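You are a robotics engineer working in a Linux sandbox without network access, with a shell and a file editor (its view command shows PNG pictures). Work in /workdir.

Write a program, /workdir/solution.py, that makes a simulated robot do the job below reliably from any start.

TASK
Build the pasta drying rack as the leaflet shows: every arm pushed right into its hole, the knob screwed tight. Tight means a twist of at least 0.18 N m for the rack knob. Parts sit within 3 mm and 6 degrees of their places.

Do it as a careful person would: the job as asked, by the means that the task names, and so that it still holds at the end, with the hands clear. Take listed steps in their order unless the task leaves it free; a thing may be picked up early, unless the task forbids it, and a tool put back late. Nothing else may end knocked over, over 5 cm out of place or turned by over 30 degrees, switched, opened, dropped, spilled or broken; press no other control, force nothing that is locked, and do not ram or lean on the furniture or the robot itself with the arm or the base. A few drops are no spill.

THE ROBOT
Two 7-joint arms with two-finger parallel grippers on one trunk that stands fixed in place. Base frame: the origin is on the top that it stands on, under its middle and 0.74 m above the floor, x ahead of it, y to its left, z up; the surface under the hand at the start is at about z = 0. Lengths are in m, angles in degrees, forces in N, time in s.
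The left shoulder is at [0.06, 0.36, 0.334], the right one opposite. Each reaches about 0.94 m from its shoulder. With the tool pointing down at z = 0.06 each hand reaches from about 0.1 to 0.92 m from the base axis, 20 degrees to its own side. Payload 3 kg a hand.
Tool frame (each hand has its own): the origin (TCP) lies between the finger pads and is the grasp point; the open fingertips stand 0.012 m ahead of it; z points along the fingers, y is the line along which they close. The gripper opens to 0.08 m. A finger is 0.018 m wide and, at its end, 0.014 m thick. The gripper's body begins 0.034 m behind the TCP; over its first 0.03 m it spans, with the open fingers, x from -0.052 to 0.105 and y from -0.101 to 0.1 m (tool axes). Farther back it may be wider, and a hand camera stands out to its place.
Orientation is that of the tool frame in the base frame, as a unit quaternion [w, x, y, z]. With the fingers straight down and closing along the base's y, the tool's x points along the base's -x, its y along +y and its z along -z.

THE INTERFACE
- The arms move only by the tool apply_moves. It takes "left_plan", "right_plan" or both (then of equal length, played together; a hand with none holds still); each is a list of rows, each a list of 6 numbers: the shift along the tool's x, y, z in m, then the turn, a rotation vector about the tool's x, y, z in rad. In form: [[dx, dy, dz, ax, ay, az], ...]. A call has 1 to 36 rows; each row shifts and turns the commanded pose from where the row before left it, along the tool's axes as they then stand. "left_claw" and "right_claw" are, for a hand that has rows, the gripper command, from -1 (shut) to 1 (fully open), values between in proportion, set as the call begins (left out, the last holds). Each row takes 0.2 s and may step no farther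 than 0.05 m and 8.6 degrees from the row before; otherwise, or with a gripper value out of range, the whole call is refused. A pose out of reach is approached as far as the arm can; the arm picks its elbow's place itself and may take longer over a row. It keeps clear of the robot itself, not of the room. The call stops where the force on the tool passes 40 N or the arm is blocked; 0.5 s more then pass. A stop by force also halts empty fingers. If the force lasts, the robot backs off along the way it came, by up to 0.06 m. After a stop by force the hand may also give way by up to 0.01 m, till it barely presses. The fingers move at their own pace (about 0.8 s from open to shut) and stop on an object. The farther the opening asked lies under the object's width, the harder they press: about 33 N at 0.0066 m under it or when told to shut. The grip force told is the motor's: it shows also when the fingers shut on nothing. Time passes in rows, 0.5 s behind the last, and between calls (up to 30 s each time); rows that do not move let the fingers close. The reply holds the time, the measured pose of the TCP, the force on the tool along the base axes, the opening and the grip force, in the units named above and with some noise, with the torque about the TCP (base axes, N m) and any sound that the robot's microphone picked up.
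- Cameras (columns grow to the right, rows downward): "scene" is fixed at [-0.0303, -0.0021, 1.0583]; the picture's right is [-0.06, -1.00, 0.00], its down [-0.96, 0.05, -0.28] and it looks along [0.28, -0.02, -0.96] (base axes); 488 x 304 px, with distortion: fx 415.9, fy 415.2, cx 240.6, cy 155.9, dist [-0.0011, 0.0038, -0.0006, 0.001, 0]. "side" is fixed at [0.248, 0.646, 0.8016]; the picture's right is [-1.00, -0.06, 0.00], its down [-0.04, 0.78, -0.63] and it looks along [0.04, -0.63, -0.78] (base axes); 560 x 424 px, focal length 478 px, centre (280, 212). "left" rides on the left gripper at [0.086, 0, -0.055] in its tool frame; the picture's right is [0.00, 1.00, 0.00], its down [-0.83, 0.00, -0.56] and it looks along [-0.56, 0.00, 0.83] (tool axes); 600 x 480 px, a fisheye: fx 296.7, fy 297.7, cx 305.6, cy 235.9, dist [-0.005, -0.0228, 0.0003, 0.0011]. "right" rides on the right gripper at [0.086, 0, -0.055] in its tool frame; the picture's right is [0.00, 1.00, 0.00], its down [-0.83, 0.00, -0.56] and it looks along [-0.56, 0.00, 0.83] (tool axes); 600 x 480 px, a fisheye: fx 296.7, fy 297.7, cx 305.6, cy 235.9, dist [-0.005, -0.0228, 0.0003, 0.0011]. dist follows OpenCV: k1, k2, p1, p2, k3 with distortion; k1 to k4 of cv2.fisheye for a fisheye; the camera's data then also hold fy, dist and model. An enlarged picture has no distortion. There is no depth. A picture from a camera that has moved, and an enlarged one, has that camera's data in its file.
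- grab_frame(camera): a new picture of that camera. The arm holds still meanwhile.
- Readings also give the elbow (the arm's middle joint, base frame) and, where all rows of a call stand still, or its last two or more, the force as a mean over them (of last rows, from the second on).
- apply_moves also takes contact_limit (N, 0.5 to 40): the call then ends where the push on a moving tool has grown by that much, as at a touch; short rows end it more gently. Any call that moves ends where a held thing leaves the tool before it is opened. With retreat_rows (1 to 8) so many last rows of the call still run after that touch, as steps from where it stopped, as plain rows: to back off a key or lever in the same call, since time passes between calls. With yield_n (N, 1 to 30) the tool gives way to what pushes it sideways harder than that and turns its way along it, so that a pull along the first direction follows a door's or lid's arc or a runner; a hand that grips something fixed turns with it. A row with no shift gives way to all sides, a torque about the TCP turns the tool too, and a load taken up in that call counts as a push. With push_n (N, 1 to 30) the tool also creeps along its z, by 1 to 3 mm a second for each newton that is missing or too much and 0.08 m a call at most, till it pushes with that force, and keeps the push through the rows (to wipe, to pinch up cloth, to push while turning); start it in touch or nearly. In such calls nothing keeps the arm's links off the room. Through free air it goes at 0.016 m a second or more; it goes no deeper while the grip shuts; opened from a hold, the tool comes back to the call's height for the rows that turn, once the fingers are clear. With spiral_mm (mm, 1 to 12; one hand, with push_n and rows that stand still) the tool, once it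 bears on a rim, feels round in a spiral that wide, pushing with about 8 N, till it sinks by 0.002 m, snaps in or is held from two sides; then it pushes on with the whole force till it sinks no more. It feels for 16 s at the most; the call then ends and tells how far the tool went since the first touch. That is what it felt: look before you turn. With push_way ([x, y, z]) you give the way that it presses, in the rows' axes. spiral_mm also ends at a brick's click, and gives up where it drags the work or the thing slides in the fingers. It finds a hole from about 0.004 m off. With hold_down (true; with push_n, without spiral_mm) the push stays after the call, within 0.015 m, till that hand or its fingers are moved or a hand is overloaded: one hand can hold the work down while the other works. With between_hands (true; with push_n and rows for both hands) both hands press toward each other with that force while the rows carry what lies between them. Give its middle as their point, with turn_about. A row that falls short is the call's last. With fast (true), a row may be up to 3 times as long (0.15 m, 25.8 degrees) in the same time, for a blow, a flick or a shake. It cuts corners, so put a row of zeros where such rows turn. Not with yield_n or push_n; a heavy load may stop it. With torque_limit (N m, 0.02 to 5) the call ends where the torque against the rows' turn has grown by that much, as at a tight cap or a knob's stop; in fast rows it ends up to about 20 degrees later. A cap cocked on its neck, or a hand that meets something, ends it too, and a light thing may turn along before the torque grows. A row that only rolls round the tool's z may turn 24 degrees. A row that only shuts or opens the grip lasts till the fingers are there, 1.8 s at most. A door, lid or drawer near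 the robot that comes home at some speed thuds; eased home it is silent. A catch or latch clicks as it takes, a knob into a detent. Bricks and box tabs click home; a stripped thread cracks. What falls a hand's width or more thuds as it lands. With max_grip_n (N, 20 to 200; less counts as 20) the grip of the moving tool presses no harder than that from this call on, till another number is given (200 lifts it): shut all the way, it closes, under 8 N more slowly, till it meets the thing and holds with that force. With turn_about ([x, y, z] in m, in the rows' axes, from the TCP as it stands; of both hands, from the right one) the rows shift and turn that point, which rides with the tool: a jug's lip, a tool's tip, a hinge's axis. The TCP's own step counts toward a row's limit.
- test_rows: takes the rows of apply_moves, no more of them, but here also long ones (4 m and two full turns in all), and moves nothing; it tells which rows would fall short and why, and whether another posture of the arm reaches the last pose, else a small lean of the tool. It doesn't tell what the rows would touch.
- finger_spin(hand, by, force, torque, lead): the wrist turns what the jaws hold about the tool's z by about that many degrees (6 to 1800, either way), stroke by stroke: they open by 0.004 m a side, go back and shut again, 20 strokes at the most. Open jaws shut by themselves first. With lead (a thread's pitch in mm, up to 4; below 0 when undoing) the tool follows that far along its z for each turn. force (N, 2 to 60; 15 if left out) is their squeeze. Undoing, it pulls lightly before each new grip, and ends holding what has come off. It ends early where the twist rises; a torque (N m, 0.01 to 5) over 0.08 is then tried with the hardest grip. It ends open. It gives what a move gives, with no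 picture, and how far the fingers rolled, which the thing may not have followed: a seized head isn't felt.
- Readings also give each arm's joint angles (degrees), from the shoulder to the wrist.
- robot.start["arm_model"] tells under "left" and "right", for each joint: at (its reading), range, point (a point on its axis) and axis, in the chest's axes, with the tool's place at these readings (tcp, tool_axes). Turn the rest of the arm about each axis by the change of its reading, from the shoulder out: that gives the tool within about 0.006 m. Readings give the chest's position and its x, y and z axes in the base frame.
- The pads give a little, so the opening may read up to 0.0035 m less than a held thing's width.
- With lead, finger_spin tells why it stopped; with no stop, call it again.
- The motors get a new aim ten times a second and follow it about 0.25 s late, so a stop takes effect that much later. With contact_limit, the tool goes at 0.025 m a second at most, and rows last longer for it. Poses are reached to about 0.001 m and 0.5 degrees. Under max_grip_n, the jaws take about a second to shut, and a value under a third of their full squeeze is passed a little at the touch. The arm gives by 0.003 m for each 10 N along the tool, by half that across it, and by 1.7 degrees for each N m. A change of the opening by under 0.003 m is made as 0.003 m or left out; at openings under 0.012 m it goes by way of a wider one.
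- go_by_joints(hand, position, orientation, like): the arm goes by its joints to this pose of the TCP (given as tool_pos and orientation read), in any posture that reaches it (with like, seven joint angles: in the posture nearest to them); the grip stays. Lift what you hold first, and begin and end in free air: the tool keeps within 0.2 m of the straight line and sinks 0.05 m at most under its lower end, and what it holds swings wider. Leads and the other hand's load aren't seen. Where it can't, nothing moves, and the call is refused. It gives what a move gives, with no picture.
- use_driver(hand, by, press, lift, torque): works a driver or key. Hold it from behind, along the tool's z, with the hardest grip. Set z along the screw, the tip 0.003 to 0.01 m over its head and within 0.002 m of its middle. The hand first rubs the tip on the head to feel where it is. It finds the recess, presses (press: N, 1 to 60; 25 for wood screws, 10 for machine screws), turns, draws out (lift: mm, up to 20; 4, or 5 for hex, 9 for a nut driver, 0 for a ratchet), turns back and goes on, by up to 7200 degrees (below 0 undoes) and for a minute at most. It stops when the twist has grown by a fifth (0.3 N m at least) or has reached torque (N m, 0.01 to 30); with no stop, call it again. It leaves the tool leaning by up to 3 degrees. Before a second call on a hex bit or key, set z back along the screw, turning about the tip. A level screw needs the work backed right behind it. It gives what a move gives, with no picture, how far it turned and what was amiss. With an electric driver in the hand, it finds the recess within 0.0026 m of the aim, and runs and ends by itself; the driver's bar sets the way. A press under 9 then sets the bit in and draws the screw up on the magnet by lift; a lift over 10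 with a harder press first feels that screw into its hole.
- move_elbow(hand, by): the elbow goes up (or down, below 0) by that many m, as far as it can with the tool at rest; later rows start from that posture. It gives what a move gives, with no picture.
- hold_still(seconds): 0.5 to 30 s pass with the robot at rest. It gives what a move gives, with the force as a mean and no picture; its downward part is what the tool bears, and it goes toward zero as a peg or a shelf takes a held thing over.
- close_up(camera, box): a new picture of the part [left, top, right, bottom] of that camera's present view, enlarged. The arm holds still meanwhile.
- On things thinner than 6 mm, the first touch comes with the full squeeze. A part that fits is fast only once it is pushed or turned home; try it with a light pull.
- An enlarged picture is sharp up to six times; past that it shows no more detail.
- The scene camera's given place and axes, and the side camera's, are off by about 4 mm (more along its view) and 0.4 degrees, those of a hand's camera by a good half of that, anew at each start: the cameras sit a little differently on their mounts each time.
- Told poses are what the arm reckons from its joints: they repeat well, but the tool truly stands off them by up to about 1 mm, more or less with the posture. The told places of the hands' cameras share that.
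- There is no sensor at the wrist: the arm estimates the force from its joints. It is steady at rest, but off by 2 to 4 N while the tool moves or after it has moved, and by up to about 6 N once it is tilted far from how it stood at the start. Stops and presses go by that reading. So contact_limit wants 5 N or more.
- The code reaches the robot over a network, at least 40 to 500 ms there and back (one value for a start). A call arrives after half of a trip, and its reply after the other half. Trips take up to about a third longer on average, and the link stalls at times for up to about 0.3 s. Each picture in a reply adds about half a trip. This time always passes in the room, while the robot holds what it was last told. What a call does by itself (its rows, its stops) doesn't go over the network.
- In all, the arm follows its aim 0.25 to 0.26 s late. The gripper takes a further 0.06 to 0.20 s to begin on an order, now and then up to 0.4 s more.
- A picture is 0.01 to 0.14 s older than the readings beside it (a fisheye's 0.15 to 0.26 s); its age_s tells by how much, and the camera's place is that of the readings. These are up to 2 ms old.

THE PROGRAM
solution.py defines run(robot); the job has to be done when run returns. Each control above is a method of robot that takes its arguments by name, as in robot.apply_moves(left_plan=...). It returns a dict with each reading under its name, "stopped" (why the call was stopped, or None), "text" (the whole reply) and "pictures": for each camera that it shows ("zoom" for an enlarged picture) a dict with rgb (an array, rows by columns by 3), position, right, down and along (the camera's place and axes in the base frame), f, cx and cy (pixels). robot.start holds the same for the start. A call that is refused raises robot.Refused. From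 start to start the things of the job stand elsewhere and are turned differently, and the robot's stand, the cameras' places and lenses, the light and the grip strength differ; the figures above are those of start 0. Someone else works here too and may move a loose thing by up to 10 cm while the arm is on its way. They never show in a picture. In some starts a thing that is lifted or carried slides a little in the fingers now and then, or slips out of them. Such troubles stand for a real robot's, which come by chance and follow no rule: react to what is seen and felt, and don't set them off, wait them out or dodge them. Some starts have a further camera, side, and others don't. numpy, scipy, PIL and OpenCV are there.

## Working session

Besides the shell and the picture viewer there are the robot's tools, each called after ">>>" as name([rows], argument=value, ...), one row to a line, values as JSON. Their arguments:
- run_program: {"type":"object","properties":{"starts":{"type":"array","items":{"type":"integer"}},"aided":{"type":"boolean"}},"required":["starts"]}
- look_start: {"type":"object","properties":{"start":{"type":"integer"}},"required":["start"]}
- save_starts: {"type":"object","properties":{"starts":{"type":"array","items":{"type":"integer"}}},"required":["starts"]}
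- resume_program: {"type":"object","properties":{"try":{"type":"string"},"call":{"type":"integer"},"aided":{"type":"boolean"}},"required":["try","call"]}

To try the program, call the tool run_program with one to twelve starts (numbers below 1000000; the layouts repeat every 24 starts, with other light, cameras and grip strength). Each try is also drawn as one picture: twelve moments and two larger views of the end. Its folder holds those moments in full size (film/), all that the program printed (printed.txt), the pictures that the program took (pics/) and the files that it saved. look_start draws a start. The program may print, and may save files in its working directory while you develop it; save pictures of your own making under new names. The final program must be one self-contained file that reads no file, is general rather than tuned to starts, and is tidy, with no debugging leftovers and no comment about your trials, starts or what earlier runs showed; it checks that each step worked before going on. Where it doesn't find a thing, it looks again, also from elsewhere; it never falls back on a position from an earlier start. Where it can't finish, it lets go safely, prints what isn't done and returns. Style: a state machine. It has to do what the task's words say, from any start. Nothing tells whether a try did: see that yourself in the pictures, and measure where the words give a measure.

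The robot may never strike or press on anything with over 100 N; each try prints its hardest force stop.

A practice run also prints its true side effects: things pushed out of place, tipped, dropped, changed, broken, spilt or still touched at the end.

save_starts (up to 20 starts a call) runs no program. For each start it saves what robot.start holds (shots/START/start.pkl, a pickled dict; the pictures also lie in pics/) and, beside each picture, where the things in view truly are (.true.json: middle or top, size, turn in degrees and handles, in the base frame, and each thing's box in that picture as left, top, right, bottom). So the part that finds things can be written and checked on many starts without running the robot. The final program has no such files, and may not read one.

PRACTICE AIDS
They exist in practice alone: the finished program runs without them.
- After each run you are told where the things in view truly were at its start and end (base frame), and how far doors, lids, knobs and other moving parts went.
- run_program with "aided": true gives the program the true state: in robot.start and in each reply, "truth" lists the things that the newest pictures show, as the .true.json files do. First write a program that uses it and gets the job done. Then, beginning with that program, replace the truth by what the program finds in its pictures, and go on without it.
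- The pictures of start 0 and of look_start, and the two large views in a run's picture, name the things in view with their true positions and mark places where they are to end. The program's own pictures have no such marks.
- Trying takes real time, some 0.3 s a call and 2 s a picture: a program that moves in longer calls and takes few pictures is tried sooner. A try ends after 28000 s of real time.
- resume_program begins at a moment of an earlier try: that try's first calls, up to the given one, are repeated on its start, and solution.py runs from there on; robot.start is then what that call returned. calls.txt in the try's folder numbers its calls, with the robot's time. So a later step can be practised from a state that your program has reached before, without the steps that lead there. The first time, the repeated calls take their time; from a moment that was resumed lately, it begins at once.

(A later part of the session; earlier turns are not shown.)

```bash
cd /workdir && cat src/50_body.py src/52_plan.py src/54_bench.py
```

```text
# ---------------------------------------------------------------- the robot


class Setback(Exception):
    """A step did not work; the state machine looks again, near the clue if there is one, and retries."""

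    def __init__(self, why, clue=None):
        super().__init__(why)
        self.clue = clue


class Mishap(Setback):
    """A setback in which a part may have fallen or the rack may have been knocked."""


class StandLost(Mishap):
    """The stand has to be found anew."""


class Body:
    """The robot's controls in terms of poses."""

    def __init__(self, robot):
        self.robot, self.reading = robot, robot.start
        chest = Pose(robot.start["chest position"], np.array(robot.start["chest axes"]).T)
        self.arms = {hand: ArmModel(robot.start["arm_model"][hand], chest) for hand in HANDS}
        self.lens = {name: Picture(data) for name, data in robot.start["pictures"].items()}
        self.mount = {hand: self.pose(hand).inverse() * self.lens[hand].told for hand in HANDS}
        self.correction = {name: Pose() for name in self.lens}

    def pose(self, hand):
        w, x, y, z = self.reading[hand + "_orientation"]
        return Pose(self.reading[hand + "_tool_pos"], Rotation.from_quat([x, y, z, w]).as_matrix())

    def joints(self, hand):
        return np.radians(self.reading[hand + "_joint angles"])

    def opening(self, hand):
        return self.reading[hand + "_width"]

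    def force(self, hand):
        return np.array(self.reading[hand + "_force"])

    def swing(self, hand, q, pose):
        """Goes by the joints to a pose, in the posture nearest to q."""
        x, y, z, w = Rotation.from_matrix(pose.R).as_quat()
        self.reading = self.robot.go_by_joints(hand=hand, position=pose.p.tolist(), like=np.degrees(q).tolist(),
                                               orientation=[float(v) for v in (w, x, y, z)])
        return self.reading["stopped"]

    def glide(self, hand, goal, pace=0.035, opening=None, settle=0, **options):
        """Goes straight to a pose, at most pace in a row, and tells why it was stopped, if it was."""
        here = self.pose(hand)
        distance, angle = here.gap(goal)
        count = int(max(distance / pace, angle / 0.13)) + 1
        poses = [here.toward(goal, k / count) for k in range(count + 1)]
        steps = [a.inverse() * b for a, b in zip(poses, poses[1:])]
        rows = [[*step.p.tolist(), *rotvec(step.R).tolist()] for step in steps] + [[0.0] * 6] * settle
        if opening is not None:
            options[hand + "_claw"] = opening / 0.04 - 1
        for first in range(0, len(rows), 36):
            self.reading = self.robot.apply_moves(**{hand + "_plan": rows[first:first + 36]}, **options)
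            if self.reading["stopped"]:
                break
        return self.reading["stopped"]

    def nudge(self, hand, offsets):
        """Passes small offsets from where the tool is told to be, so that a push that it has is kept."""
        steps = np.diff([np.zeros(3), *offsets], axis=0) @ self.pose(hand).R
        self.reading = self.robot.apply_moves(**{hand + "_plan": [[*step.tolist(), 0, 0, 0] for step in steps]})
        return self.reading["stopped"]

    def jaws(self, hand, opening):
        """Sets the opening, with the arm at rest."""
        self.reading = self.robot.apply_moves(**{hand + "_plan": [[0.0] * 6], hand + "_claw": opening / 0.04 - 1})

    def spin(self, hand, degrees):
        """Screws on what is between the fingers, and tells why it stopped early, if it did."""
        self.reading = self.robot.finger_spin(hand=hand, by=degrees, force=20, torque=KNOB_TORQUE,
                                              lead=1000 * STUD_PITCH)
        return self.reading["stopped"]

    def camera(self, name, tool=None):
        """A camera's frame; for a hand's camera, with the tool as it stands or at the given pose."""
        told = (tool or self.pose(name)) * self.mount[name] if name in HANDS else self.lens[name].told
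        return told * self.correction[name]

    def look(self, name, points=None):
        """A picture from a camera, enlarged round the points if any are given."""
        lens = self.lens[name]
        if points is None and name in HANDS:
            reply = self.robot.grab_frame(camera=name)
            return Picture(reply["pictures"][name], self.correction[name], self.solids(name))
        low, high = np.zeros(2), lens.size
        if points is not None:
            pixels = lens.project(points, self.camera(name))
            half = np.clip(np.ptp(pixels, axis=0).max() / 2, 50, lens.size.min() / 2)
            middle = np.clip((pixels.min(0) + pixels.max(0)) / 2, half, lens.size - half)
            low, high = middle - half, middle + half
        reply = self.robot.close_up(camera=name, box=[int(v) for v in (*low, *high)])
        return Picture(reply["pictures"]["zoom"], self.correction[name], self.solids(name))

    def solids(self, camera=None):
        """The robot's own parts, as they may block the view of this camera."""
        balls, boxes = [], []
        for hand in HANDS:
            tool, arm = self.pose(hand), self.arms[hand]
            centres, radii = arm.spheres(self.joints(hand), finger_spheres(self.opening(hand)))
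            keep = np.ones(len(radii), bool)
            if hand == camera:
                keep[len(arm.link):len(arm.link) + len(arm.hand)] = False
                boxes.append((tool * Pose((0, 0, -0.07)), np.array([0.0235, 0.102, 0.0335])))
            balls += [(c, c, r) for c, r in zip(centres[0, keep], radii[keep])]
        return Obstacles(rods=balls, boxes=boxes)
# ---------------------------------------------------------------- planning approaches


class Way:
    """An approach at a fixed orientation: the tool passes the leads (offsets from the goal) and ends at the goal.

    Fine holds the spheres of the fingers and their load, which may pass closer to things than the hand's body.
    """

    def __init__(self, goal, leads, fine, cost=0.0, grip=None):
        self.goal, self.leads, self.fine, self.cost, self.grip = goal, leads, fine, cost, grip

    def poses(self):
        return [self.goal.shifted(lead) for lead in self.leads]

    def points(self):
        """Places of the tool from the goal outward."""
        corners = [np.zeros(3)] + self.leads[::-1]
        steps = [np.linspace(a, b, 4)[1:] for a, b in zip(corners, corners[1:])]
        return self.goal.p + np.vstack([corners[0]] + steps)


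class Reach:
    """A way that a hand can go, with its posture at the way's beginning; the score tells how easily."""

    def __init__(self, hand, way, posture, score):
        self.hand, self.way, self.posture, self.score = hand, way, posture, score


def best(reaches):
    return max(filter(None, reaches), key=lambda reach: reach.score, default=None)


def ease(gap):
    """The worth of a gap to the obstacles: 1 when it is ample, and below 0 when it is a last resort."""
    return np.interp(gap, (LEAST_GAP, 0.008, 0.03), (-0.6, 0.27, 1))


def plan(hand, space, ways, costs, rng, posture):
    """The best of the ways for the arm of this space, if it can go any, near the given posture."""
    R, points, cost = np.array([way.goal.R for way in ways]), np.array([way.points() for way in ways]), np.array(costs)

    def gap(solids, spheres):
        centres = points[:, :, None] + np.einsum("nij,nkj->nki", R, spheres[..., :3])[:, None]
        return (solids.distance(centres) - spheres[:, None, :, 3]).min((1, 2))

    arm = space.arm
    body, fine = np.array([arm.hand] * len(ways)), np.array([way.fine for way in ways])
    gaps = np.min([gap(space.obstacles, body), 5 * gap(space.obstacles, fine) + 0.01,
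                   guarded(gap(space.other + arm.foot, np.hstack([body, fine])))], axis=0)
    hope = ease(gaps) - cost
    order = [k for k in np.argsort(-hope, kind="stable") if gaps[k] > LEAST_GAP]
    found = None
    for first in range(0, len(order), 16):
        batch = np.repeat(order[first:first + 16], 12 if len(order) > 4 else 40)
        seeds = arm.seeds(points[batch, 0], rng)
        for _ in range(3):
            if found and found.score > hope[order[first]] - 0.15:
                return found
            paths, reached = arm.follow(R[batch], points[batch], seeds)
            if not reached.any():
                break
            batch, paths = batch[reached], paths[reached]
            links = space.clearance(paths[:, ::3].reshape(-1, 7)).reshape(len(batch), -1).min(1)
            clear, detour = np.minimum(gaps[batch], links), np.linalg.norm(paths[:, -1] - posture, axis=1)
            score = ease(clear) - cost[batch] - arm.strain(paths).max(1) - 0.03 * detour
            k = np.argmax(np.where(clear > LEAST_GAP, score, -np.inf))
            if clear[k] > LEAST_GAP:
                found = best([found, Reach(hand, ways[batch[k]], paths[k, -1], score[k])])
            parents = np.repeat(np.argsort(-score)[:8], 8)
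            batch, seeds = batch[parents], paths[parents, 0] + rng.normal(size=(len(parents), 7)) * 0.3
    return found


def load_spheres(kind, grip):
    """Spheres round the fingers, a little open, and round the part that they hold."""
    return np.vstack([finger_spheres(kind.opening), Part(kind, grip).spheres()])


def end_grip(kind, spin, lean):
    """Where a round part sits in the tool when it is taken from its top, the tool leaning from its axis."""
    return pointing_down(kind.grip_height * UP, spin, lean).inverse()


def side_grip(shift, lean):
    """Where an arm sits in the tool, its z toward the camera, when it is taken that far along it from its middle."""
    return Pose(-shift * np.array([1, 0, 0]) + 0.004 * UP, axes(heading(0), -UP)).turned((0, lean, 0), 0.004 * UP)


def grasp(part, grip, cost=0.0):
    """The way to take a part with this grip."""
    goal = part.pose * grip.inverse()
    return Way(goal, [-0.075 * goal.z], finger_spheres(part.kind.opening), cost, grip)


def round_grasps(part, leans, shortfalls=(0,)):
    """Ways to take a round part from its top; a leaning tool may stop short and take it with the fingertips."""
    return [grasp(part, end_grip(part.kind, spin, lean).shifted(short * UP), 0.7 * abs(lean) + 40 * short)
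            for lean in leans for short in shortfalls if not short or lean < -0.5
            for spin in np.arange(24) * np.pi / 12]


def fallen_grasps(part):
    """Ways to take a part that is on its side or its head, by its flanks or ends; best so that it can be stood up."""
    kind, ways = part.kind, []
    facings = bearing(part.pose.z) + np.arange(24) * np.pi / 12
    for facing, lean in product(facings, np.radians([30, 20, 0, -20, -35, -50, -60])):
        tool, pose = pointing_down(part.pose.p, facing, lean), part.pose
        if abs(wrap(between(tool.y, pose.z), np.pi / 2)) > 0.3:
            continue
        tool = tool.squared(tool.y, pose.z)
        if kind is SPACER and tool.z @ pose.z > 0:
            pose = pose.turned(np.pi * pose.x)
        tool = tool.shifted(np.interp(tool.z @ pose.z, (-0.3, 0, 0.3), (kind.grip_height, 0, -0.004)) * pose.z)
        quarters, miss = best_rest(Part(kind, tool.inverse() * pose))
        for short in (0, 0.004, 0.008):
            grip = tool.shifted(-short * tool.z).inverse() * pose
            ways.append(grasp(Part(kind, pose), grip, 2 * quarters + 2 * miss + 0.3 * abs(lean) + 40 * short))
    return ways


def arm_grasps(part, grips):
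    """Ways to take a lying arm, from either end, with each (grip, cost); off the ground, with the fingertips."""
    shallower = 0.0035 * (part.pose.p[2] < 0.019) * UP
    return [grasp(Part(ARM, Pose(part.pose.p, axes(end * part.pose.z, UP))), grip.shifted(shallower), cost)
            for end in (-1, 1) for grip, cost in grips]


def arm_grips(shifts, leans):
    """Grips with their costs; the camera can't see the tip of an arm that leans below 0, so that costs more."""
    return [(side_grip(shift, np.radians(lean)), 8 * abs(shift) + max(0.012 * lean, -0.02 * lean))
            for shift in shifts for lean in leans]


ARM_GRIPS = arm_grips((0, -0.018, 0.018), (0, -20, 20))
AWKWARD_ARM_GRIPS = arm_grips((0, -0.03, 0.03, -0.055, 0.055), (0, 20, -20, -35, -50))


def carryings(rack, site):
    """Ways to take the stand by the bare top of its post; they lead to the site and back, so that is in reach too."""
    height = max(POST.grip_height, rack.stack_top(rack.height) + 0.0135)
    ways = [grasp(Part(POST, rack.pose), pointing_down(height * UP, spin, lean).inverse(), abs(lean))
            for spin, lean in product(np.arange(4) * np.pi / 2, np.radians([0, -20, 20, -35]))]
    for way in ways:
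        way.leads += [np.zeros(3), site.p - rack.pose.p]
    return ways


def best_rest(held):
    """The fewest quarter turns off its foot at which a held part can be put down, and by what angle it misses that."""
    tilts = [Part(held.kind, pointing_down(np.zeros(3), 0, lean) * held.pose).tilt
             for lean in np.radians(np.arange(-50, 31, 10))]
    quarters = 1 if held.kind is ARM else max(0, np.ceil((min(tilts) - TOPPLE) / (np.pi / 2)))
    return quarters, np.abs(np.array(tilts) - quarters * np.pi / 2).min()


def settings(held, spot):
    """Ways to put the held part down on a spot: on its foot if its grip allows, and an arm on its side."""
    wanted, ways = best_rest(held)[0] * np.pi / 2, []
    spheres = load_spheres(held.kind, held.pose)
    for lean in np.radians(np.arange(-60, 31, 5)):
        tool = pointing_down(spot, 0, lean)
        miss = abs(Part(held.kind, tool * held.pose).tilt - wanted)
        if miss < TOPPLE:
            lowest = (tool(spheres[:, :3])[:, 2] - spheres[:, 3]).min()
            tool = tool.shifted((0.005 - lowest) * UP - flat(tool.R @ held.pose.p))
            goals = [tool.turned(spin * UP, spot) for spin in np.arange(12) * np.pi / 6]
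            ways += [Way(goal, [-0.075 * goal.z], finger_spheres(held.kind.opening), 3 * miss) for goal in goals]
    return ways


def sight(goal, target, seen_at):
    """The lead from which the target is seen at this place in the tool frame."""
    return target - goal(seen_at)


def insertions(rack, hole, grips):
    """Ways to bring an arm in front of its hole; they begin above and aside, where the hub is in view."""
    seat, ways = rack.arm(hole), []
    for grip, cost in grips:
        goal = seat * grip.inverse()
        before = (HOLE_DEPTH + 0.004) * seat.z
        for side in (-1, 1):
            leads = [sight(goal, rack.seat(hole[0]).p, (-0.108, side * 0.06, 0.134)), before + 0.04 * UP, before]
            ways.append(Way(goal, leads, load_spheres(ARM, grip), cost, grip))
    return ways


def pushings(arm):
    """Ways to push an arm to this pose, with the side of the shut fingers on its end."""
    ways = []
    for lean in np.radians([0, 20, 40]):
        for side in (0, np.pi):
            goal = pointing_down(arm(ARM.half * UP), bearing(-arm.z) + side, lean * np.cos(side))
            goal = goal * Pose((0.009 * np.cos(side), 0, -0.005 - 0.007 * lean))
            before = (HOLE_DEPTH + 0.002) * arm.z
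            ways.append(Way(goal, [before - 0.06 * goal.z, before], finger_spheres(0), lean / 2))
    return ways


def threadings(rack, grip):
    """Ways to lower the next part of the stack onto the post, as far as the hand can go with it."""
    kind, seat, ways = STACK[rack.height], rack.seat(rack.height), []
    for spin in np.arange(0, 2 * np.pi, np.pi / (2 if kind in HUBS else 12)):
        goal = seat.turned(spin * UP) * grip.inverse()
        goal = goal.shifted(max(0, STUD_TOP - 0.03 - goal.p[2]) * UP)
        above = (STUD_TOP + 0.005 + kind.half - (goal * grip).p[2]) * UP
        view = sight(goal, rack.pose(POST_TOP * UP), 0.09 * UP)
        ways.append(Way(goal, [view, above], finger_spheres(kind.opening), 0.0, grip))
    return ways


def overlooks(spot, solids, rng):
    """Ways to hold the camera well above a spot, looking down at it past the solids."""
    ways, round_about = [], spot + np.vstack([ring(0.05, 0, 6)[0], ring(0.12, 0, 12)[0]])
    for facing in np.arange(8) * np.pi / 4:
        for back in (-0.12, 0.0, 0.12):
            goal = pointing_down(spot + 0.37 * UP + (0.05 - back) * heading(facing), facing, 2.3 * back - 0.5)
            hidden = solids.blocks(round_about, goal((0.086, 0, -0.055))).mean()
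            ways.append(Way(goal, [], finger_spheres(0.08), 2 * abs(back) + 2 * hidden + rng.uniform(0, 0.2)))
    return ways


def stand_views(rack, facings, shifts=np.zeros((1, 3))):
    """Ways to hold the hand over the post or so far off it, its camera turned to one of the facings, best the first."""
    return [Way(pointing_down(rack.pose.p + SAFE_HEIGHT * UP + shift, facing), [], finger_spheres(0.08),
                abs(wrap(facing - facings[0])) / 2 + 5 * np.linalg.norm(shift))
            for facing in facings for shift in shifts]


def arm_views(rack, holes, aside):
    """Ways to look down on the arms of these holes, best from outside them or so far aside from there."""
    middle = np.mean([rack.arm(hole).p for hole in holes], axis=0)
    inward = bearing(rack.pose.p - middle) + aside
    return [Way(pointing_down(flat(middle) + SAFE_HEIGHT * UP, inward + turn), [], finger_spheres(0.08), abs(turn) / 2)
            for turn in np.radians([0, -30, 30, -60, 60, -90, 90])]
# ---------------------------------------------------------------- what is on the table


class Bench:
    """What is known of the table: the room, the rack, the loose parts, and where the ground is bare."""

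    PITCH = 0.004

    def __init__(self, room):
        self.room, self.rack, self.parts = room, Rack(None), []
        self.grid = level_grid((0.08, room.right), (room.front, room.left), self.PITCH, 0.004)
        self.bare = np.zeros(self.grid.shape[:2], bool)

    def solids(self, rack=None, leave_out=None, bare=False):
        """Everything in the way, but for one loose part or one place on the rack."""
        return self.room.solids + (rack or self.rack).solids(bare, leave_out) + self.clutter(leave_out)

    def clutter(self, leave_out=None):
        return sum((part.solids() for part in self.parts if part is not leave_out), Obstacles())

    def loose(self, kind):
        """The loose parts of a kind, the nearest to the rack first."""
        parts = [part for part in self.parts if part.kind is kind]
        return sorted(parts, key=lambda part: np.linalg.norm(part.pose.p - self.rack.pose.p))

    def missing(self):
        """The kinds of part of which fewer are known than the rack still needs."""
        return [kind for kind, count in Counter(self.rack.needs()).items() if len(self.loose(kind)) < count]

    def note(self, part):
        """Takes a found part in, unless a better one is known at its place."""
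        rivals = [other for other in self.parts if part.overlaps(other)]
        if all(other.quality < part.quality for other in rivals):
            self.parts = [other for other in self.parts if other not in rivals] + [part]

    def doubt(self, spot):
        """Lets any new find take the place of the parts round a spot, as they may have been knocked."""
        for part in self.parts:
            if np.linalg.norm(flat(part.pose.p - spot)) < 0.12:
                part.quality = 0.0

    def note_ground(self, picture):
        """Marks where the picture shows an even colour, and so neither a thing nor the edge of a mat."""
        seen = picture.shows(self.grid.reshape(-1, 3)).reshape(self.bare.shape)
        seen = cv2.erode(seen.astype(np.uint8), np.ones((5, 5))) > 0
        tone = warmth(sample(smooth(picture.rgb.astype(np.float32), 2), picture.project(self.grid)))
        even = cv2.morphologyEx(tone, cv2.MORPH_GRADIENT, np.ones((3, 3))) < 0.2
        self.bare[seen] = even[seen]

    def free_spots(self, radius, vacated=Obstacles()):
        """Places with bare ground this far round them; the ground under a thing that will be moved counts as bare."""
        free = self.bare | (vacated.distance(self.grid) < 0.012)
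        _, marks, sizes, _ = cv2.connectedComponentsWithStats((~free).astype(np.uint8))
        specks = sizes[marks, cv2.CC_STAT_AREA] < 60
        free = (free | specks) & self.room.holds(self.grid)
        for part in self.parts:
            free &= part.solids().distance(self.grid * (1, 1, 0) + part.pose.p[2] * UP) > 0.005
        room = cv2.distanceTransform(np.pad(free, 1).astype(np.uint8), cv2.DIST_L2, 5)[1:-1, 1:-1] * self.PITCH
        return self.grid[::4, ::4][room[::4, ::4] > radius] * (1, 1, 0)

    def lookouts(self):
        """Places over which to look, so that all the table is seen."""
        spots = level_grid((0.1, self.room.right + 0.15), (self.room.front - 0.1, self.room.left), 0.19, 0.02)
        return list(spots.reshape(-1, 3))
```

```bash
cd /workdir && cat src/46_kit.py dev/sim.py dev/hook.py dev/build.sh dev/sb.sh dev/resume.sh
```

```text
# ---------------------------------------------------------------- the kit


class Kind:
    """A kind of part: its shape, the height along its axis where it is best gripped, and its side holes' twist."""

    def __init__(self, name, shape, grip_height=0.0, twist=None):
        self.name, self.shape, self.grip_height, self.twist = name, shape, grip_height, twist
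        self.rough = shape if twist is None else PLAIN_HUB
        self.radius, self.half = shape.radius, shape.top
        self.opening = min(2 * self.radius + 0.016, 0.08)


PLAIN_HUB = hub_shape()
GREEN, WHITE, RED = HUBS = [Kind(f"{colour} hub", hub_shape(twist), 0.009, twist) for colour, twist in
                            (("green", 0.0), ("white", np.radians(30)), ("red", np.radians(60)))]
SPACER = Kind("spacer", spacer_shape(), 0.011)
KNOB = Kind("knob", knob_shape(), 0.008)
ARM, ARM_FROM_TIP = Kind("arm", dowel_shape()), dowel_shape(DOWEL_LENGTH / 2)
STAND, ROUND_STAND = stand_shape(), stand_shape(post=False)
POST = Kind("stand", Shape([[(0, 0.2), (POST_SIDE / 2, 0.2), (POST_SIDE / 2, POST_TOP), (0, POST_TOP)]]), 0.262)
STACK = [GREEN, SPACER, WHITE, SPACER, RED, KNOB]
SEATED = HUB_RADIUS - HOLE_DEPTH + DOWEL_LENGTH / 2
RACK_RADIUS = SEATED + DOWEL_LENGTH / 2


class Part:
    """A part and where it is; its z is its axis."""

    def __init__(self, kind, pose, quality=1.0, handy=False):
        self.kind, self.pose, self.quality = kind, pose, quality
        self.handy = handy  # whether it is known to lie where it can be taken when its turn comes

    def solids(self):
        if self.kind is ARM:
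            reach = (ARM.half - 0.003) * self.pose.z
            return Obstacles(rods=[(self.pose.p - reach, self.pose.p + reach, ARM.radius)])
        return Obstacles(drums=[(self.pose, self.kind.radius, self.kind.half)])

    def spheres(self):
        """Spheres (x, y, z, radius) that cover the part."""
        kind = self.kind
        if kind is ARM:
            points, radius = np.linspace(-1, 1, 13)[:, None] * (kind.half - 0.004) * UP, 0.0075
        else:
            radius = min(kind.half, 0.011)
            points = np.vstack([ring(kind.radius - radius, z, 6)[0] for z in {radius - kind.half, kind.half - radius}])
        return np.column_stack([self.pose(points), np.full(len(points), radius)])

    def extent(self, margin=0.0):
        """Points that span the part."""
        spheres = self.spheres()
        return np.vstack([ball(sphere[:3], sphere[3] + margin) for sphere in spheres])

    def overlaps(self, other):
        """Whether the two are at one place as seen from above; arms may lie across each other."""
        if self.kind is other.kind is ARM and abs(self.pose.z @ other.pose.z) < 0.98:
            return False
        spheres = self.spheres()
        points = spheres[:, :3] + (other.pose.p[2] - self.pose.p[2]) * UP
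        return bool((other.solids().distance(points) < spheres[:, 3] - 0.004).any())

    @property
    def tilt(self):
        return between(self.pose.z, UP)


class Rack:
    """The stand with so many parts of the stack on its post, and the holes (level, number) that have their arms."""

    def __init__(self, pose, height=0, filled=()):
        self.pose, self.height, self.filled = pose, height, set(filled)
        self.bearing = 0.0  # of the post's sides, as last seen
        self.proud = {}  # by hole, the pose to which an arm has yet to be pushed
        self.tight = False

    @staticmethod
    def stack_top(count):
        return SEAT_HEIGHT + sum(2 * kind.half for kind in STACK[:count])

    def seat(self, level):
        return self.pose * Pose((self.stack_top(level) + STACK[level].half) * UP)

    def arm(self, hole, hub=None):
        """The pose of the arm in a hole, its z outward, with the hub at its seat or where it was seen."""
        level, number = hole
        outward = heading(STACK[level].twist + number * np.pi / 2)
        return (hub or self.seat(level)) * Pose(SEATED * outward, axes(outward, UP))

    def holes(self, below=len(STACK)):
        return [(level, number) for level in range(below) if STACK[level] in HUBS for number in range(4)]

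    def open_holes(self):
        return [hole for hole in self.holes(self.height) if hole not in self.filled]

    def before(self, level):
        """The rack as it will be when that level is to go on."""
        return Rack(self.pose, level, self.holes(level))

    def extent(self):
        """Points that span the stand."""
        return self.pose(np.vstack([ring(BASE_RADIUS + 0.012, BASE_HEIGHT / 2, 12)[0], ball(STUD_TOP * UP, 0.012)]))

    def needs(self):
        return STACK[self.height:] + [ARM] * (len(self.holes()) - len(self.filled))

    def faults(self):
        """What keeps the rack from being finished, in words."""
        lacking = [f"{count} x {kind.name} not fitted" for kind, count in Counter(self.needs()).items()]
        return lacking + ["an arm is not right in"] * bool(self.proud) + ["the knob is not tight"] * (not self.tight)

    def solids(self, bare=False, leave_out=None):
        """The rack's solids, or all the space where it may be; bare leaves out the stand itself."""
        pose, solids = self.pose, Obstacles()
        if pose is None:
            return Obstacles(boxes=[(Pose((0.4, 0, 0)), np.array([0.23, 0.6, STUD_TOP]))])
        if not bare:
            solids = Obstacles(rods=[(pose(SEAT_HEIGHT * UP), pose((STUD_TOP - 0.005) * UP), 0.005)], drums=[
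                (pose * Pose(BASE_HEIGHT / 2 * UP), BASE_RADIUS, BASE_HEIGHT / 2),
                (pose * Pose(SEAT_HEIGHT / 2 * UP), 0.018, SEAT_HEIGHT / 2)])
        for level in set(range(self.height)) - {leave_out}:
            solids += Part(STACK[level], self.seat(level)).solids()
        for hole in self.filled - {leave_out}:
            solids += Part(ARM, self.arm(hole).shifted(-0.002 * UP)).solids()
        return solids
"""plans a whole build without a robot"""
from off import *
import sys, time
def simulate(s, seed=0, verbose=False):
    j = bench_of(s); w, c, b, body = j.worker, j.chooser, j.bench, j.body; rack = b.rack
    w.rng = np.random.default_rng(seed); T = truth.load(s); notes = []; low = []; t0 = time.time(); stagings = 0
    def go(reach, what):
        if not reach: notes.append('NOREACH ' + what); return False
        low.append((round(float(reach.score), 2), what))
        body.reading[m.other_hand(reach.hand) + '_joint angles'] = np.degrees(m.PARKED)
        riding = m.finger_spheres(0.04)
        if w.held: riding = np.vstack([riding, w.held.spheres()])
        space = m.Space(body.arms[reach.hand], b.solids() + m.HEADROOM, w.other_arm(reach.hand, False), riding)
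        here = body.joints(reach.hand)
        if not any(space.route(here, reach.posture, w.rng, g) for g in (0.02, 0.01, 0.004)): notes.append('NOPATH ' + what)
        w.hand = reach.hand; body.reading[reach.hand + '_joint angles'] = np.degrees(reach.posture)
        return True
    site = c.better_site()
    if site: notes.append(f'stand {rack.pose.p[:2].round(3)}->{site.p[:2].round(3)}'); rack.pose = site
    fails = 0
    while rack.needs() and fails < 3 and stagings < 12:
        e = c.next_errand()
        if not e: fails += 1; notes.append(f'NONE h{rack.height} f{len(rack.filled)}'); continue
        name = f'{e.part.kind.name[:3]}{e.part.pose.p[:2].round(2)}{e.reach.hand[0]}'.replace(' ', ',')
        go(e.reach, 'take ' + name)
        t = min(T, key=lambda t: np.linalg.norm(np.array(t['centre']) - e.part.pose.p))
        b.parts.remove(e.part); w.held = m.Part(e.part.kind, e.reach.way.grip)
        if verbose: print(name, e.then.name, e.hole, round(float(e.reach.score), 2))
        if e.then is m.State.SET_DOWN:
            r = c.setting_down(w.hand, w.held); stagings += 1
            if not go(r, 'set ' + name): break
            p = r.way.goal * w.held.pose; k = w.held.kind
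            notes.append(f'stage {name}>{p.p[:2].round(2)}' + (f'tilt{np.degrees(m.Part(k, p).tilt):.0f}' if k is not m.ARM and m.Part(k, p).tilt > 0.1 else ''))
            p = m.Pose(m.flat(p.p) + (k.radius if k is m.ARM else k.half) * m.UP, m.axes(m.flat(p.z), m.UP) if k is m.ARM else None)
            b.parts.append(m.Part(k, p, handy=True))
        elif e.then is m.State.INSERT:
            if not go(c.insertion(w.hand, e.hole, [(w.held.pose, 0)]), f'ins{e.hole}'): break
            rack.filled.add(e.hole)
        else:
            if not go(c.threading(w.hand, w.held.pose), 'thread ' + name): break
            rack.height += 1
        w.held = None
    print(s, 'OK' if not rack.needs() else 'FAIL', f'{time.time()-t0:.0f}s', '; '.join(notes), '| low', sorted(low)[:3], flush=True)
if __name__ == '__main__':
    seed = int(sys.argv[1])
    for s in sys.argv[2:]: simulate(int(s), seed, len(sys.argv) == 3)
import time as _time, json as _json, os as _os
_log = open('log.txt', 'w'); _mlog = open('moves.txt', 'w'); _t0 = _time.time(); _n = [0]; _job = [None]; _truth = [[]]
def _say(*a):
    print(f"{_time.time()-_t0:5.0f} {_job[0].body.reading['time']:6.1f} c{_n[0]}", *a, file=_log, flush=True)
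def _mm(v): return np.round(np.asarray(v) * 1000, 1).tolist()
class _Spy:
    def __init__(self, robot): self.r = robot; self.start = robot.start; self.Refused = robot.Refused
    def __getattr__(self, name):
        f = getattr(self.r, name)
        def call(**k):
            try: out = f(**k)
            except self.Refused as e:
                _say('REFUSED', name, str(e)[:300]); raise
            _n[0] += 1
            if out.get('truth'): _truth[0] = out['truth']
            if 'left_tool_pos' in out:
                h = k.get('hand') or ('left' if 'left_plan' in k else 'right' if 'right_plan' in k else _job[0].worker.hand if _job[0].worker else 'left')
                rows = k.get(h + '_plan', [])
                print(_n[0], f"{out['time']:.1f}", name[:5], h[0], len(rows), _mm(out[h + '_tool_pos']), np.round(out[h + '_orientation'], 4).tolist(), 'F', out[h + '_force'], 'M', out[h + '_moment'], 'w', out[h + '_width'], 'q', out[h + '_joint angles'], (out.get('stopped') or '')[:300], file=_mlog, flush=True)
            if out.get('stopped'): _say('STOP', name, out['stopped'][:110].split('; the comm')[0])
            if name == 'finger_spin': _say('SPIN', k, [l for l in out['text'].split('\n') if not l.startswith(('left_', 'right_', 'chest', 'time'))], [x for x in out if not x.startswith(('left_', 'right_', 'chest', 'time'))], out[k['hand'] + '_tool_pos'], out[k['hand'] + '_moment'])
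            for line in out.get('text', '').split('\n'):
                if 'sound' in line.lower() or 'heard' in line.lower(): _say('SOUND', line[:200])
            return out
        return call
def _draw(fit, tag):
    ims = []
    for p in fit.pictures:
        im = (255 * (p.rgb / 255.0) ** 0.7).astype(np.uint8).copy()
        t = Trace(p, fit.shape, fit.pose, np.eye(3), fit.others)
        if len(t.points):
            miss, clear = p.edges.nearest(t.pixels, t.normals, 2)
            for (u, v), a, c in zip(t.pixels, miss, clear):
                cv2.circle(im, (int(u * 16), int(v * 16)), 20, (0, 255, 255) if c > 0.4 and abs(a) < 1.5 else (255, 0, 255), -1, cv2.LINE_AA, 4)
        ims.append(cv2.resize(im, (600, 600)))
    cv2.imwrite(f'f{_n[0]:04d}_{tag}.jpg', np.hstack(ims)[..., ::-1])
_refine = Fit.refine
def _logged(self):
    import sys
    out = _refine(self); f = sys._getframe(1)
    if f.f_code.co_name == 'search': f = f.f_back
    if f.f_code.co_name in ('fit', 'fit_stand', '<listcomp>'): f = f.f_back
    who = f.f_code.co_name
    if who != 'find_parts':
        o = self.offset(); tr = ''
        if _truth[0]:
            t = min(_truth[0], key=lambda t: np.linalg.norm((np.array(t['centre']) - (self.pose.p if self.shape.top < 0.2 else self.pose.p + 0.141 * UP))))
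            tr = f"true {t['name'][-9:]} {_mm(self.pose.p - t['centre'])} yaw {t['yaw']} tilt {t['tilt']}"
        _say(f'  fit {who} q{self.quality:.2f} s{self.seen:.2f} p{_mm(self.pose.p)} d{_mm(o[:3])} {np.degrees(o[3:]).round(1).tolist()} yaw{np.degrees(bearing(self.pose.x)):.1f}', tr)
        _draw(self, who)
    return out
Fit.refine = _logged
def _wrap(cls, name, fmt):
    f = getattr(cls, name)
    def g(self, *a, **k):
        try: out = f(self, *a, **k)
        except Setback as e:
            if cls is Job: _say('SETBACK', name, e)
            raise
        fmt(self, a, out); return out
    setattr(cls, name, g)
def _parts(j): return ' '.join(f"{p.kind.name[:3]}({p.pose.p[0]:.3f},{p.pose.p[1]:.3f},{p.pose.p[2]*1e3:.0f},q{p.quality:.2f})" for p in j.bench.parts)
def _state(name):
    def fmt(j, a, out):
        extra = ''
        if name == 'choose' and out is State.PICK:
            e = j.errand; extra = f"{e.part.kind.name} {_mm(e.part.pose.p)} {e.reach.hand} {e.then.name} {e.hole} score {e.score:.2f} q{np.degrees(e.reach.posture).round().tolist()}"
        if name == 'search': extra = _parts(j)
        if name == 'survey': r = j.bench.room; extra = f'{r.front:.3f} {r.right:.3f} {r.left:.3f} {r.leaflet((0,0,-.153)).round(3)}'
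        if name == 'calibrate': extra = str({h: (_mm(j.body.correction[h].p), np.degrees(rotvec(j.body.correction[h].R)).round(2).tolist()) for h in HANDS}) + f' yaw {np.degrees(bearing(j.bench.rack.pose.x)):.1f}'
        _say(name.upper(), '->', out.name, extra)
        j.state = out; _dump(j, f'k{_n[0]:04d}_{out.name}.pkl')
    return fmt
for _s in State:
    if _s is not State.END: _wrap(Job, _s.name.lower(), _state(_s.name.lower()))
_wrap(Worker, 'feel', lambda w, a, out: _say('  feel left', round(out * 1000, 1), 'F', w.body.force(w.hand).tolist(), 'off', _mm((a[0].inverse() * w.tool).p)))
_wrap(Worker, 'grope', lambda w, a, out: _say('  grope', out, _mm(w.tool.p), w.body.force(w.hand).tolist()))
_wrap(Job, 'enter', lambda j, a, out: _say('  enter', out, 'F', j.worker.force.tolist()))
_wrap(Gauge, 'arm', lambda g, a, out: _say('  arm', a[0], out, 'PROUD' if a[0] in g.rack.proud else ''))
_wrap(Worker, 'press', lambda w, a, out: _say('  pressed', w.force.tolist(), round((w.tool.p - a[0].p) @ a[1] * 1000, 1)))
_wrap(Worker, 'take', lambda w, a, out: _say('  shut', w.body.opening(w.hand)))
_wrap(Worker, 'travel', lambda w, a, out: _say('  at', w.hand, f'{a[0].score:.2f}', _mm(w.tool.p), 'dq', np.degrees(np.abs(w.body.joints(w.hand) - a[0].posture).max()).round()))
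import pickle as _pickle, gzip as _gzip
def _dump(j, path):
    names = {id(v): k for k, v in globals().items() if isinstance(v, (Kind, Shape)) or (isinstance(v, type) and v.__module__ == Job.__module__)}
    class P(_pickle.Pickler):
        def persistent_id(self, o):
            if isinstance(o, State): return ('state', o.name)
            if isinstance(o, _Spy): return ('robot', '')
            if isinstance(o, BaseException) or o is j.body.reading: return ('none', '')
            if isinstance(o, np.ndarray) and o.dtype == np.uint8 and o.ndim == 3: return ('none', '')
            if id(o) in names: return ('global', names[id(o)])
    with _gzip.open(path, 'wb', 1) as f: P(f).dump(j)
def _load(path, robot):
    class U(_pickle.Unpickler):
        def persistent_load(self, t): return State[t[1]] if t[0] == 'state' else robot if t[0] == 'robot' else None if t[0] == 'none' else globals()[t[1]]
    j = U(_gzip.open(path, 'rb')).load(); j.body.reading = robot.start
    return j
def run(robot):
    if globals().get('_CKPT'):
        j = _job[0] = _load(_CKPT, _Spy(robot)); _n[0] = int(_os.path.basename(_CKPT)[1:5]); j.body.reading = j.body.robot.hold_still(seconds=0.5)
    else:
        j = _job[0] = Job(_Spy(robot))
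    _pre = globals().get('_prepare')
    if _pre: _pre(j)
    j.run()
    if j.bench: cv2.imwrite('bare.png', j.bench.bare.astype(np.uint8) * 255)
#!/bin/bash
# build.sh [extra files]: joins src/ (and the extra files) into solution.py
cd /workdir
python3 - "$@" <<'P'
import glob,sys
files=sorted(glob.glob('src/*.py'))+sys.argv[1:]
parts=[open(f).read().strip('\n') for f in files]
out=parts[0]+'\n\n'+parts[1]+'\n\n\n'+'\n\n\n'.join(parts[2:])+'\n'
open('solution.py','w').write(out)
P
python3 -m py_compile solution.py
#!/bin/bash
# sb.sh <run number>: the troubles of each try
for d in /workdir/runs/$1_start*; do echo "== $(basename $d) $(tail -1 $d/log.txt | cut -c1-14)"; grep -E 'SETBACK|REFUSED|PROUD|SOUND|enter False|grope|STOP go_by' $d/log.txt | cut -c7-${2:-150}; done
#!/bin/bash
# resume.sh <run dir> <checkpoint prefix> [extra files]
cd /workdir; f=$(ls /workdir/runs/$1/$2*.pkl | tail -1); shift; shift
echo "_CKPT = '$f'" > /tmp/ckpt.py; dev/build.sh dev/hook.py /tmp/ckpt.py "$@"; echo $f
```

```bash
cd /workdir && ls runs | tail -20; d=runs/050_start80; grep -n -B12 -A8 'STOP apply_moves.*40\|passed' $d/log.txt | cut -c1-200 | head -80; grep -c . $d/log.txt; grep 'STOP' $d/log.txt | cut -c14-130 | sed 's/c[0-9]* //' | sort | uniq -c | sort -rn | head
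```

```text
045_start86
046_start86
047_start86
048_start86
049_start70
049_start72
049_start73
049_start74
049_start76
049_start77
049_start78
049_start79
049_start80
049_start87
049_start95
049_start99
050_start70
050_start76
050_start80
051_start76
393- 1532 1046.7 c670   shut 0.011
394- 1536 1048.7 c672   fit grip q0.87 s0.93 p[364.0, 121.7, 92.7] d[0.6, 0.5, 0.4] [-0.1, -0.5, 0.2] yaw107.5 
395- 1536 1048.7 c672 PICK -> SET_DOWN 
396- 1545 1055.4 c676   at left 0.96 [541.6, 417.1, 88.2] dq 2.0
397- 1549 1056.4 c678 STOP apply_moves stopped in row 10 (left hand): the force on the tool changed by as much as was asked
398- 1550 1058.9 c678   feel left 9.4 F [-1.2, -2.2, -2.4] off [3.1, 0.6, -8.8]
399- 1554 1061.6 c681   fit lying q0.73 s1.00 p[512.8, 368.1, 6.8] d[-3.5, -0.7, -1.3] [-0.6, -0.7, 0.0] yaw-142.0 
400- 1554 1061.6 c681 SET_DOWN -> CHOOSE 
401- 1555 1061.6 c681 CHOOSE -> PICK arm [512.8, 368.1, 6.8] left INSERT (4, 1) score 0.90 q[-57.0, 21.0, 50.0, 144.0, -39.0, 27.0, 87.0]
402- 1561 1067.9 c684   at left 0.58 [512.9, 367.4, 89.2] dq 3.0
403- 1562 1067.9 c685   fit lying q0.93 s1.00 p[512.9, 368.9, 3.8] d[-3.0, 0.3, -0.7] [0.3, -1.1, 0.0] yaw-120.6 
404- 1566 1072.2 c687   feel left 1.7 F [1.1, -1.7, 1.5] off [-0.2, 0.1, -1.7]
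405: 1567 1072.2 c688 STOP apply_moves stopped in row 1 (left hand): the force on the tool passed its limit at 40 N (the readings are from after the 
406- 1567 1073.9 c689 SETBACK pick the fingers missed the arm
407- 1569 1075.5 c690 RECOVER -> CHOOSE 
408- 1569 1075.5 c690 CHOOSE -> SEARCH 
409- 1576 1083.1 c693   at left 0.86 [477.4, 334.1, 369.3] dq 0.0
410- 1580 1083.1 c694 SEARCH -> CHOOSE kno(0.497,-0.465,17,q0.00) arm(0.514,0.371,5,q1.19)
411- 1581 1083.1 c694 CHOOSE -> PICK arm [513.7, 370.9, 4.8] left INSERT (4, 1) score 0.51 q[-52.0, 20.0, 45.0, 144.0, -34.0, 25.0, -98.0]
412- 1588 1090.3 c696   at left 0.27 [513.1, 371.0, 87.3] dq 1.0
413- 1589 1090.3 c697   fit lying q0.78 s1.00 p[512.7, 370.0, 5.0] d[0.2, -0.3, -1.2] [-0.0, -0.3, -0.0] yaw59.8 
491
      3 STOP apply_moves stopped in row 9 (right hand): the force on the tool changed by as much as was asked
      2 STOP finger_spin the twist at the wrist rose to the torque asked for
      2 STOP apply_moves stopped in row 10 (left hand): the force on the tool changed by as much as was asked
      1 STOP apply_moves stopped in row 4 (right hand): the force on the tool changed by as much as was asked
      1 STOP apply_moves stopped in row 15 (left hand): the force on the tool changed by as much as was asked
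      1 STOP apply_moves stopped in row 14 (right hand): the force on the tool changed by as much as was asked
      1 STOP apply_moves stopped in row 12 (left hand): the force on the tool changed by as much as was asked
      1 STOP apply_moves stopped in row 11 (right hand): the force on the tool changed by as much as was asked
      1 STOP apply_moves stopped in row 10 (right hand): the force on the tool changed by as much as was asked
      1 STOP apply_moves stopped in row 1 (left hand): the force on the tool passed its limit at 40 N (the readings are 
```

```bash
cd /workdir && cat src/48_find.py
```

```text
# ---------------------------------------------------------------- finding things


def level_grid(low, high, pitch, height):
    """Points in a level plane; rows run along y and columns along x."""
    x, y = np.meshgrid(np.arange(low[0], high[0], pitch), np.arange(low[1], high[1], pitch))
    return np.dstack([x, y, np.full_like(x, height)])


def warmth(rgb):
    """How far a colour is from blue toward red, whatever its brightness; wood is warm."""
    return np.log((rgb[..., 0] + 4.0) / (rgb[..., 2] + 4.0))


def greenness(rgb):
    return np.log((rgb[..., 1] + 4.0) / (rgb[..., 0] + 4.0))


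def colours_at(picture, points):
    return sample(picture.rgb, np.clip(picture.project(points), 0, picture.size - 1)[None])[0]


def find_leaflet(pictures):
    """The pose of the leaflet's middle, its z up the slope, where a pale sheet of its size best stands out."""
    rng = np.random.default_rng(0)
    slope = axes(np.cos(LEAFLET_LEAN) * heading(0) + np.sin(LEAFLET_LEAN) * UP, heading(0))
    sides = np.repeat([(0, 1, 0), (0, -1, 0), (0, 0, 1), (0, 0, -1)], 10, 0)
    border = (sides + np.tile(np.linspace(-0.9, 0.9, 10), 4)[:, None] * sides[:, [0, 2, 1]]) * LEAFLET_SIZE / 2
    middle = slope[:, 2] * LEAFLET_SIZE[2] / 2
    pale = [np.log(smooth(picture.rgb.min(2).astype(np.float32), 1) + 4) for picture in pictures]
    feet = level_grid((0.35, -0.5), (0.7, 0.5), 0.012, 0.0).reshape(-1, 3)  # x, y and turn
    for margin in (0.02, 0.015, 0.01, 0.007, 0.005):
        turns, contrast = rot(feet[:, 2:] * UP).transpose(0, 2, 1), 0
        inner, outer = ((middle + (border + e * sides) @ slope.T) @ turns + feet[:, None] * (1, 1, 0)
                        for e in (-margin, margin))
        for picture, image in zip(pictures, pale):
            step = sample(image, picture.project(inner)) - sample(image, picture.project(outer))
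            contrast += (np.clip(step, -0.4, 0.4) * picture.frames(outer)).mean(1)
        likeliest = feet[np.argsort(-contrast)[:100]]
        feet = np.repeat(likeliest, 20, 0) + margin * rng.normal(size=(2000, 3)) * (0.5, 0.5, 2)
    return Pose(flat(likeliest[0]), rot(likeliest[0, 2] * UP)) * Pose(middle, slope)


def table_edge(pictures, outward, distances, sideways, hiding):
    """How far in this direction the warm tabletop ends."""
    grid = distances[:, None, None] * outward + sideways[:, None] * np.cross(UP, outward)
    steps, count = 0, 10
    for picture in pictures:
        seen = picture.shows(grid.reshape(-1, 3), hiding).reshape(grid.shape[:2])
        tone = warmth(sample(smooth(picture.rgb.astype(np.float32), 1), picture.project(grid)))
        steps += (np.clip(tone[:-4] - tone[4:], -0.15, 0.15) * (seen[:-4] & seen[4:])).sum(1)
        count += (seen[:-4] & seen[4:]).sum(1)
    return float(distances[2 + np.argmax(np.convolve(steps / count, (1, 2, 3, 2, 1), "same"))])


class Room:
    """The tabletop's extent, and the walls and the leaflet that stand where it ends."""

    def __init__(self, pictures):
        self.leaflet = find_leaflet(pictures)
        easel = Obstacles(boxes=[(self.leaflet * Pose((0.1, 0, 0)), LEAFLET_SIZE / 2 + (0.102, 0.005, 0.003))])
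        outward, across = np.arange(0.4, 1.1, 0.005), np.arange(-0.5, 0.5, 0.01)
        self.front = table_edge(pictures, heading(0), outward[30:], across, easel)
        along = np.arange(0.2, self.front, 0.01)
        self.left = table_edge(pictures[:1], heading(np.pi / 2), outward, -along, easel)
        self.right = -table_edge(pictures[1:], heading(-np.pi / 2), outward, along, easel)
        self.solids = Obstacles(planes=[(UP, 0.0), (-heading(0), -self.front), (heading(np.pi / 2), self.right)])
        self.solids += self._overhang(0.25, 0.72) + self._overhang(0.12, 0.58) + easel + POLE

    def _overhang(self, depth, height):
        """Space by the front wall that is kept free for a shelf."""
        return Obstacles(boxes=[(Pose((self.front, 0, height + 0.5)), np.array([depth, 2, 0.5]))])

    def holds(self, points):
        """Which of the points lie over the open table."""
        return self.solids.distance(points * (1, 1, 0) + 0.02 * UP) > 0.005


class Overhead:
    """A picture redrawn as the table would look from straight above, in which shapes are sought by their outlines."""

    HEIGHT = 0.022

    def __init__(self, picture, room, pitch=0.001):
        self.picture, self.pitch = picture, pitch
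        coarse = level_grid((-0.15, -1.0), (0.8, 0.8), 0.01, self.HEIGHT).reshape(-1, 3)
        coarse = coarse[room.holds(coarse) & (unit(picture.frame.p - coarse)[:, 2] > 0.6)]
        coarse = coarse[picture.shows(coarse)]
        self.empty = len(coarse) < 10
        if self.empty:
            return
        low = coarse.min(0)[:2] - 0.02
        self.grid = level_grid(low, coarse.max(0)[:2] + 0.02, pitch, self.HEIGHT)
        marks = np.zeros(self.grid.shape[:2], np.uint8)
        marks[tuple(np.round((coarse[:, :2] - low) / pitch).astype(int).T[::-1])] = 1
        self.seen = (cv2.dilate(marks, np.ones((int(0.011 / pitch) + 1,) * 2)) > 0) & picture.frames(self.grid)
        self.rgb = sample(smooth(picture.rgb.astype(np.float32), 0.6), picture.project(self.grid))
        field = Edges(self.rgb, 0.9).field(1.5) * self.seen[..., None]
        self.field = field / np.maximum(np.linalg.norm(field, axis=2, keepdims=True), 1)

    def guesses(self, shape, rests, count, least=0.25):
        """The likeliest poses of a shape that lies in one of these ways."""
        if self.empty:
            return []
        scores, heights = [], []
        for rest in rests:
            points, tangents = shape.outline(rest.inverse()(5 * UP + 0.01))
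            points, tangents = rest(points), tangents @ rest.R.T
            low = points[:, 2] < rest.p[2] + 0.03
            points, normals = points[low], doubled(unit(np.cross(tangents[low], UP)[:, :2]))
            cells = np.round(points[:, 1::-1] / self.pitch).astype(int)
            half = np.abs(cells).max(0)
            kernel = np.zeros((*(2 * half + 1), 2), np.float32)
            np.add.at(kernel, tuple((cells + half).T), normals / len(points))
            scores.append(sum(cv2.filter2D(self.field[..., k], -1, kernel[..., k], borderType=cv2.BORDER_CONSTANT)
                              for k in range(2)))
            heights.append(points[:, 2].mean())
        which, best = np.argmax(scores, 0), np.max(scores, 0) * self.seen
        peak = (best >= cv2.dilate(best, np.ones((17, 17)))) & (best > least)
        eye, out = self.picture.frame.p, []
        for row, column in np.argwhere(peak)[np.argsort(-best[peak])][:count]:
            k = which[row, column]
            place = eye + (self.grid[row, column] - eye) * (eye[2] - heights[k]) / (eye[2] - self.HEIGHT)
            out.append((best[row, column], rests[k].shifted(flat(place))))
        return out


def leaning(height, tilt, count, period=2 * np.pi):
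    """Poses at this height whose axes lean by the tilt, all round."""
    return [Pose(height * UP, rot(tilt * heading(angle))) for angle in np.arange(count) * period / count]


# How the parts usually lie: kind, resting poses, doubt along the part's own axes, and guesses to try in a picture.
USUAL_RESTS = [
    (WHITE, leaning(0.017, 0, 1), (0.004, 0.004, 0.005, 0.12, 0.12, 0), 4),
    (SPACER, leaning(0.015, 0, 1) + leaning(0.017, 0.45, 8), (0.004, 0.004, 0.005, 0.15, 0.15, 0), 4),
    (KNOB, leaning(0.021, 0, 1), (0.004, 0.004, 0.005, 0.05, 0.05, 0), 3),
    (ARM, [Pose(0.02 * UP, axes(heading(angle), UP)) for angle in np.arange(45) * np.pi / 45],
     (0.007, 0.005, 0.007, 0.03, 0.02, 0), 12),
]
# How they may lie after a fall.
ODD_RESTS = [
    (WHITE, leaning(0.017, np.pi, 1), (0.004, 0.004, 0.005, 0.15, 0.15, 0), 3),
    (WHITE, leaning(0.022, 0.4, 8), (0.004, 0.004, 0.006, 0.15, 0.15, 0), 3),
    (WHITE, leaning(0.031, np.pi / 2, 24), (0.005, 0.005, 0.005, 0.1, 0.1, 0), 40),
    (SPACER, leaning(0.018, np.pi / 2, 12, np.pi), (0.005, 0.005, 0.005, 0.15, 0.15, 0), 30),
    (KNOB, leaning(0.021, np.pi, 1), (0.004, 0.004, 0.005, 0.1, 0.1, 0), 3),
    (KNOB, leaning(0.019, np.pi / 2, 24), (0.005, 0.005, 0.005, 0.15, 0.15, 0), 30),
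    (ARM, [Pose(0.011 * UP, pose.R) for pose in USUAL_RESTS[-1][1]], (0.009, 0.007, 0.009, 0.04, 0.1, 0), 12),
]


def kind_by_colour(picture, kind, pose):
    """Tells the hubs apart by their rims, which have no glare, and the other parts from what is not of wood."""
    if kind in HUBS:
        rim = ring(kind.radius - 0.002, (kind.half - 0.0015) * pose.z[2], 32)[0]
        shade = np.median(greenness(colours_at(picture, pose(rim))))
        return GREEN if shade > 0.08 else RED if shade < -0.65 else WHITE
    inside = np.vstack([ring(0.65 * kind.radius, z, 8)[0] for z in np.linspace(-0.85, 0.85, 9) * kind.half])
    return kind if np.percentile(warmth(colours_at(picture, pose(inside))), 20) > 0.45 else None


def find_parts(picture, room, rests, seen=0.92):
    """The parts of which the picture shows at least that share; the same one may be found more than once."""
    overhead, parts = Overhead(picture, room), []
    for kind, poses, spread, count in rests:
        for score, guess in overhead.guesses(kind.rough, poses, count):
            fit = Fit([picture], kind.rough, guess, spread, guess.R).search(480)
            if fit.quality > 0.58 and fit.seen > seen and (kind is not ARM or fit.ends > 0.25):
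                if found := kind_by_colour(picture, kind, fit.pose):
                    parts.append(Part(found, fit.pose, fit.quality + score / 2))
    return parts


def find_fallen(picture, bench, kind):
    """What may be a part of this kind lying anyhow, away from the known parts; the likeliest first."""
    rests, parts = [rest for rest in USUAL_RESTS + ODD_RESTS if rest[0].rough is kind.rough], []
    for part in sorted(find_parts(picture, bench.room, rests, 0.7), key=lambda part: -part.quality):
        if part.kind is kind and not any(part.overlaps(other) for other in bench.parts + parts):
            parts.append(part)
    return parts
```

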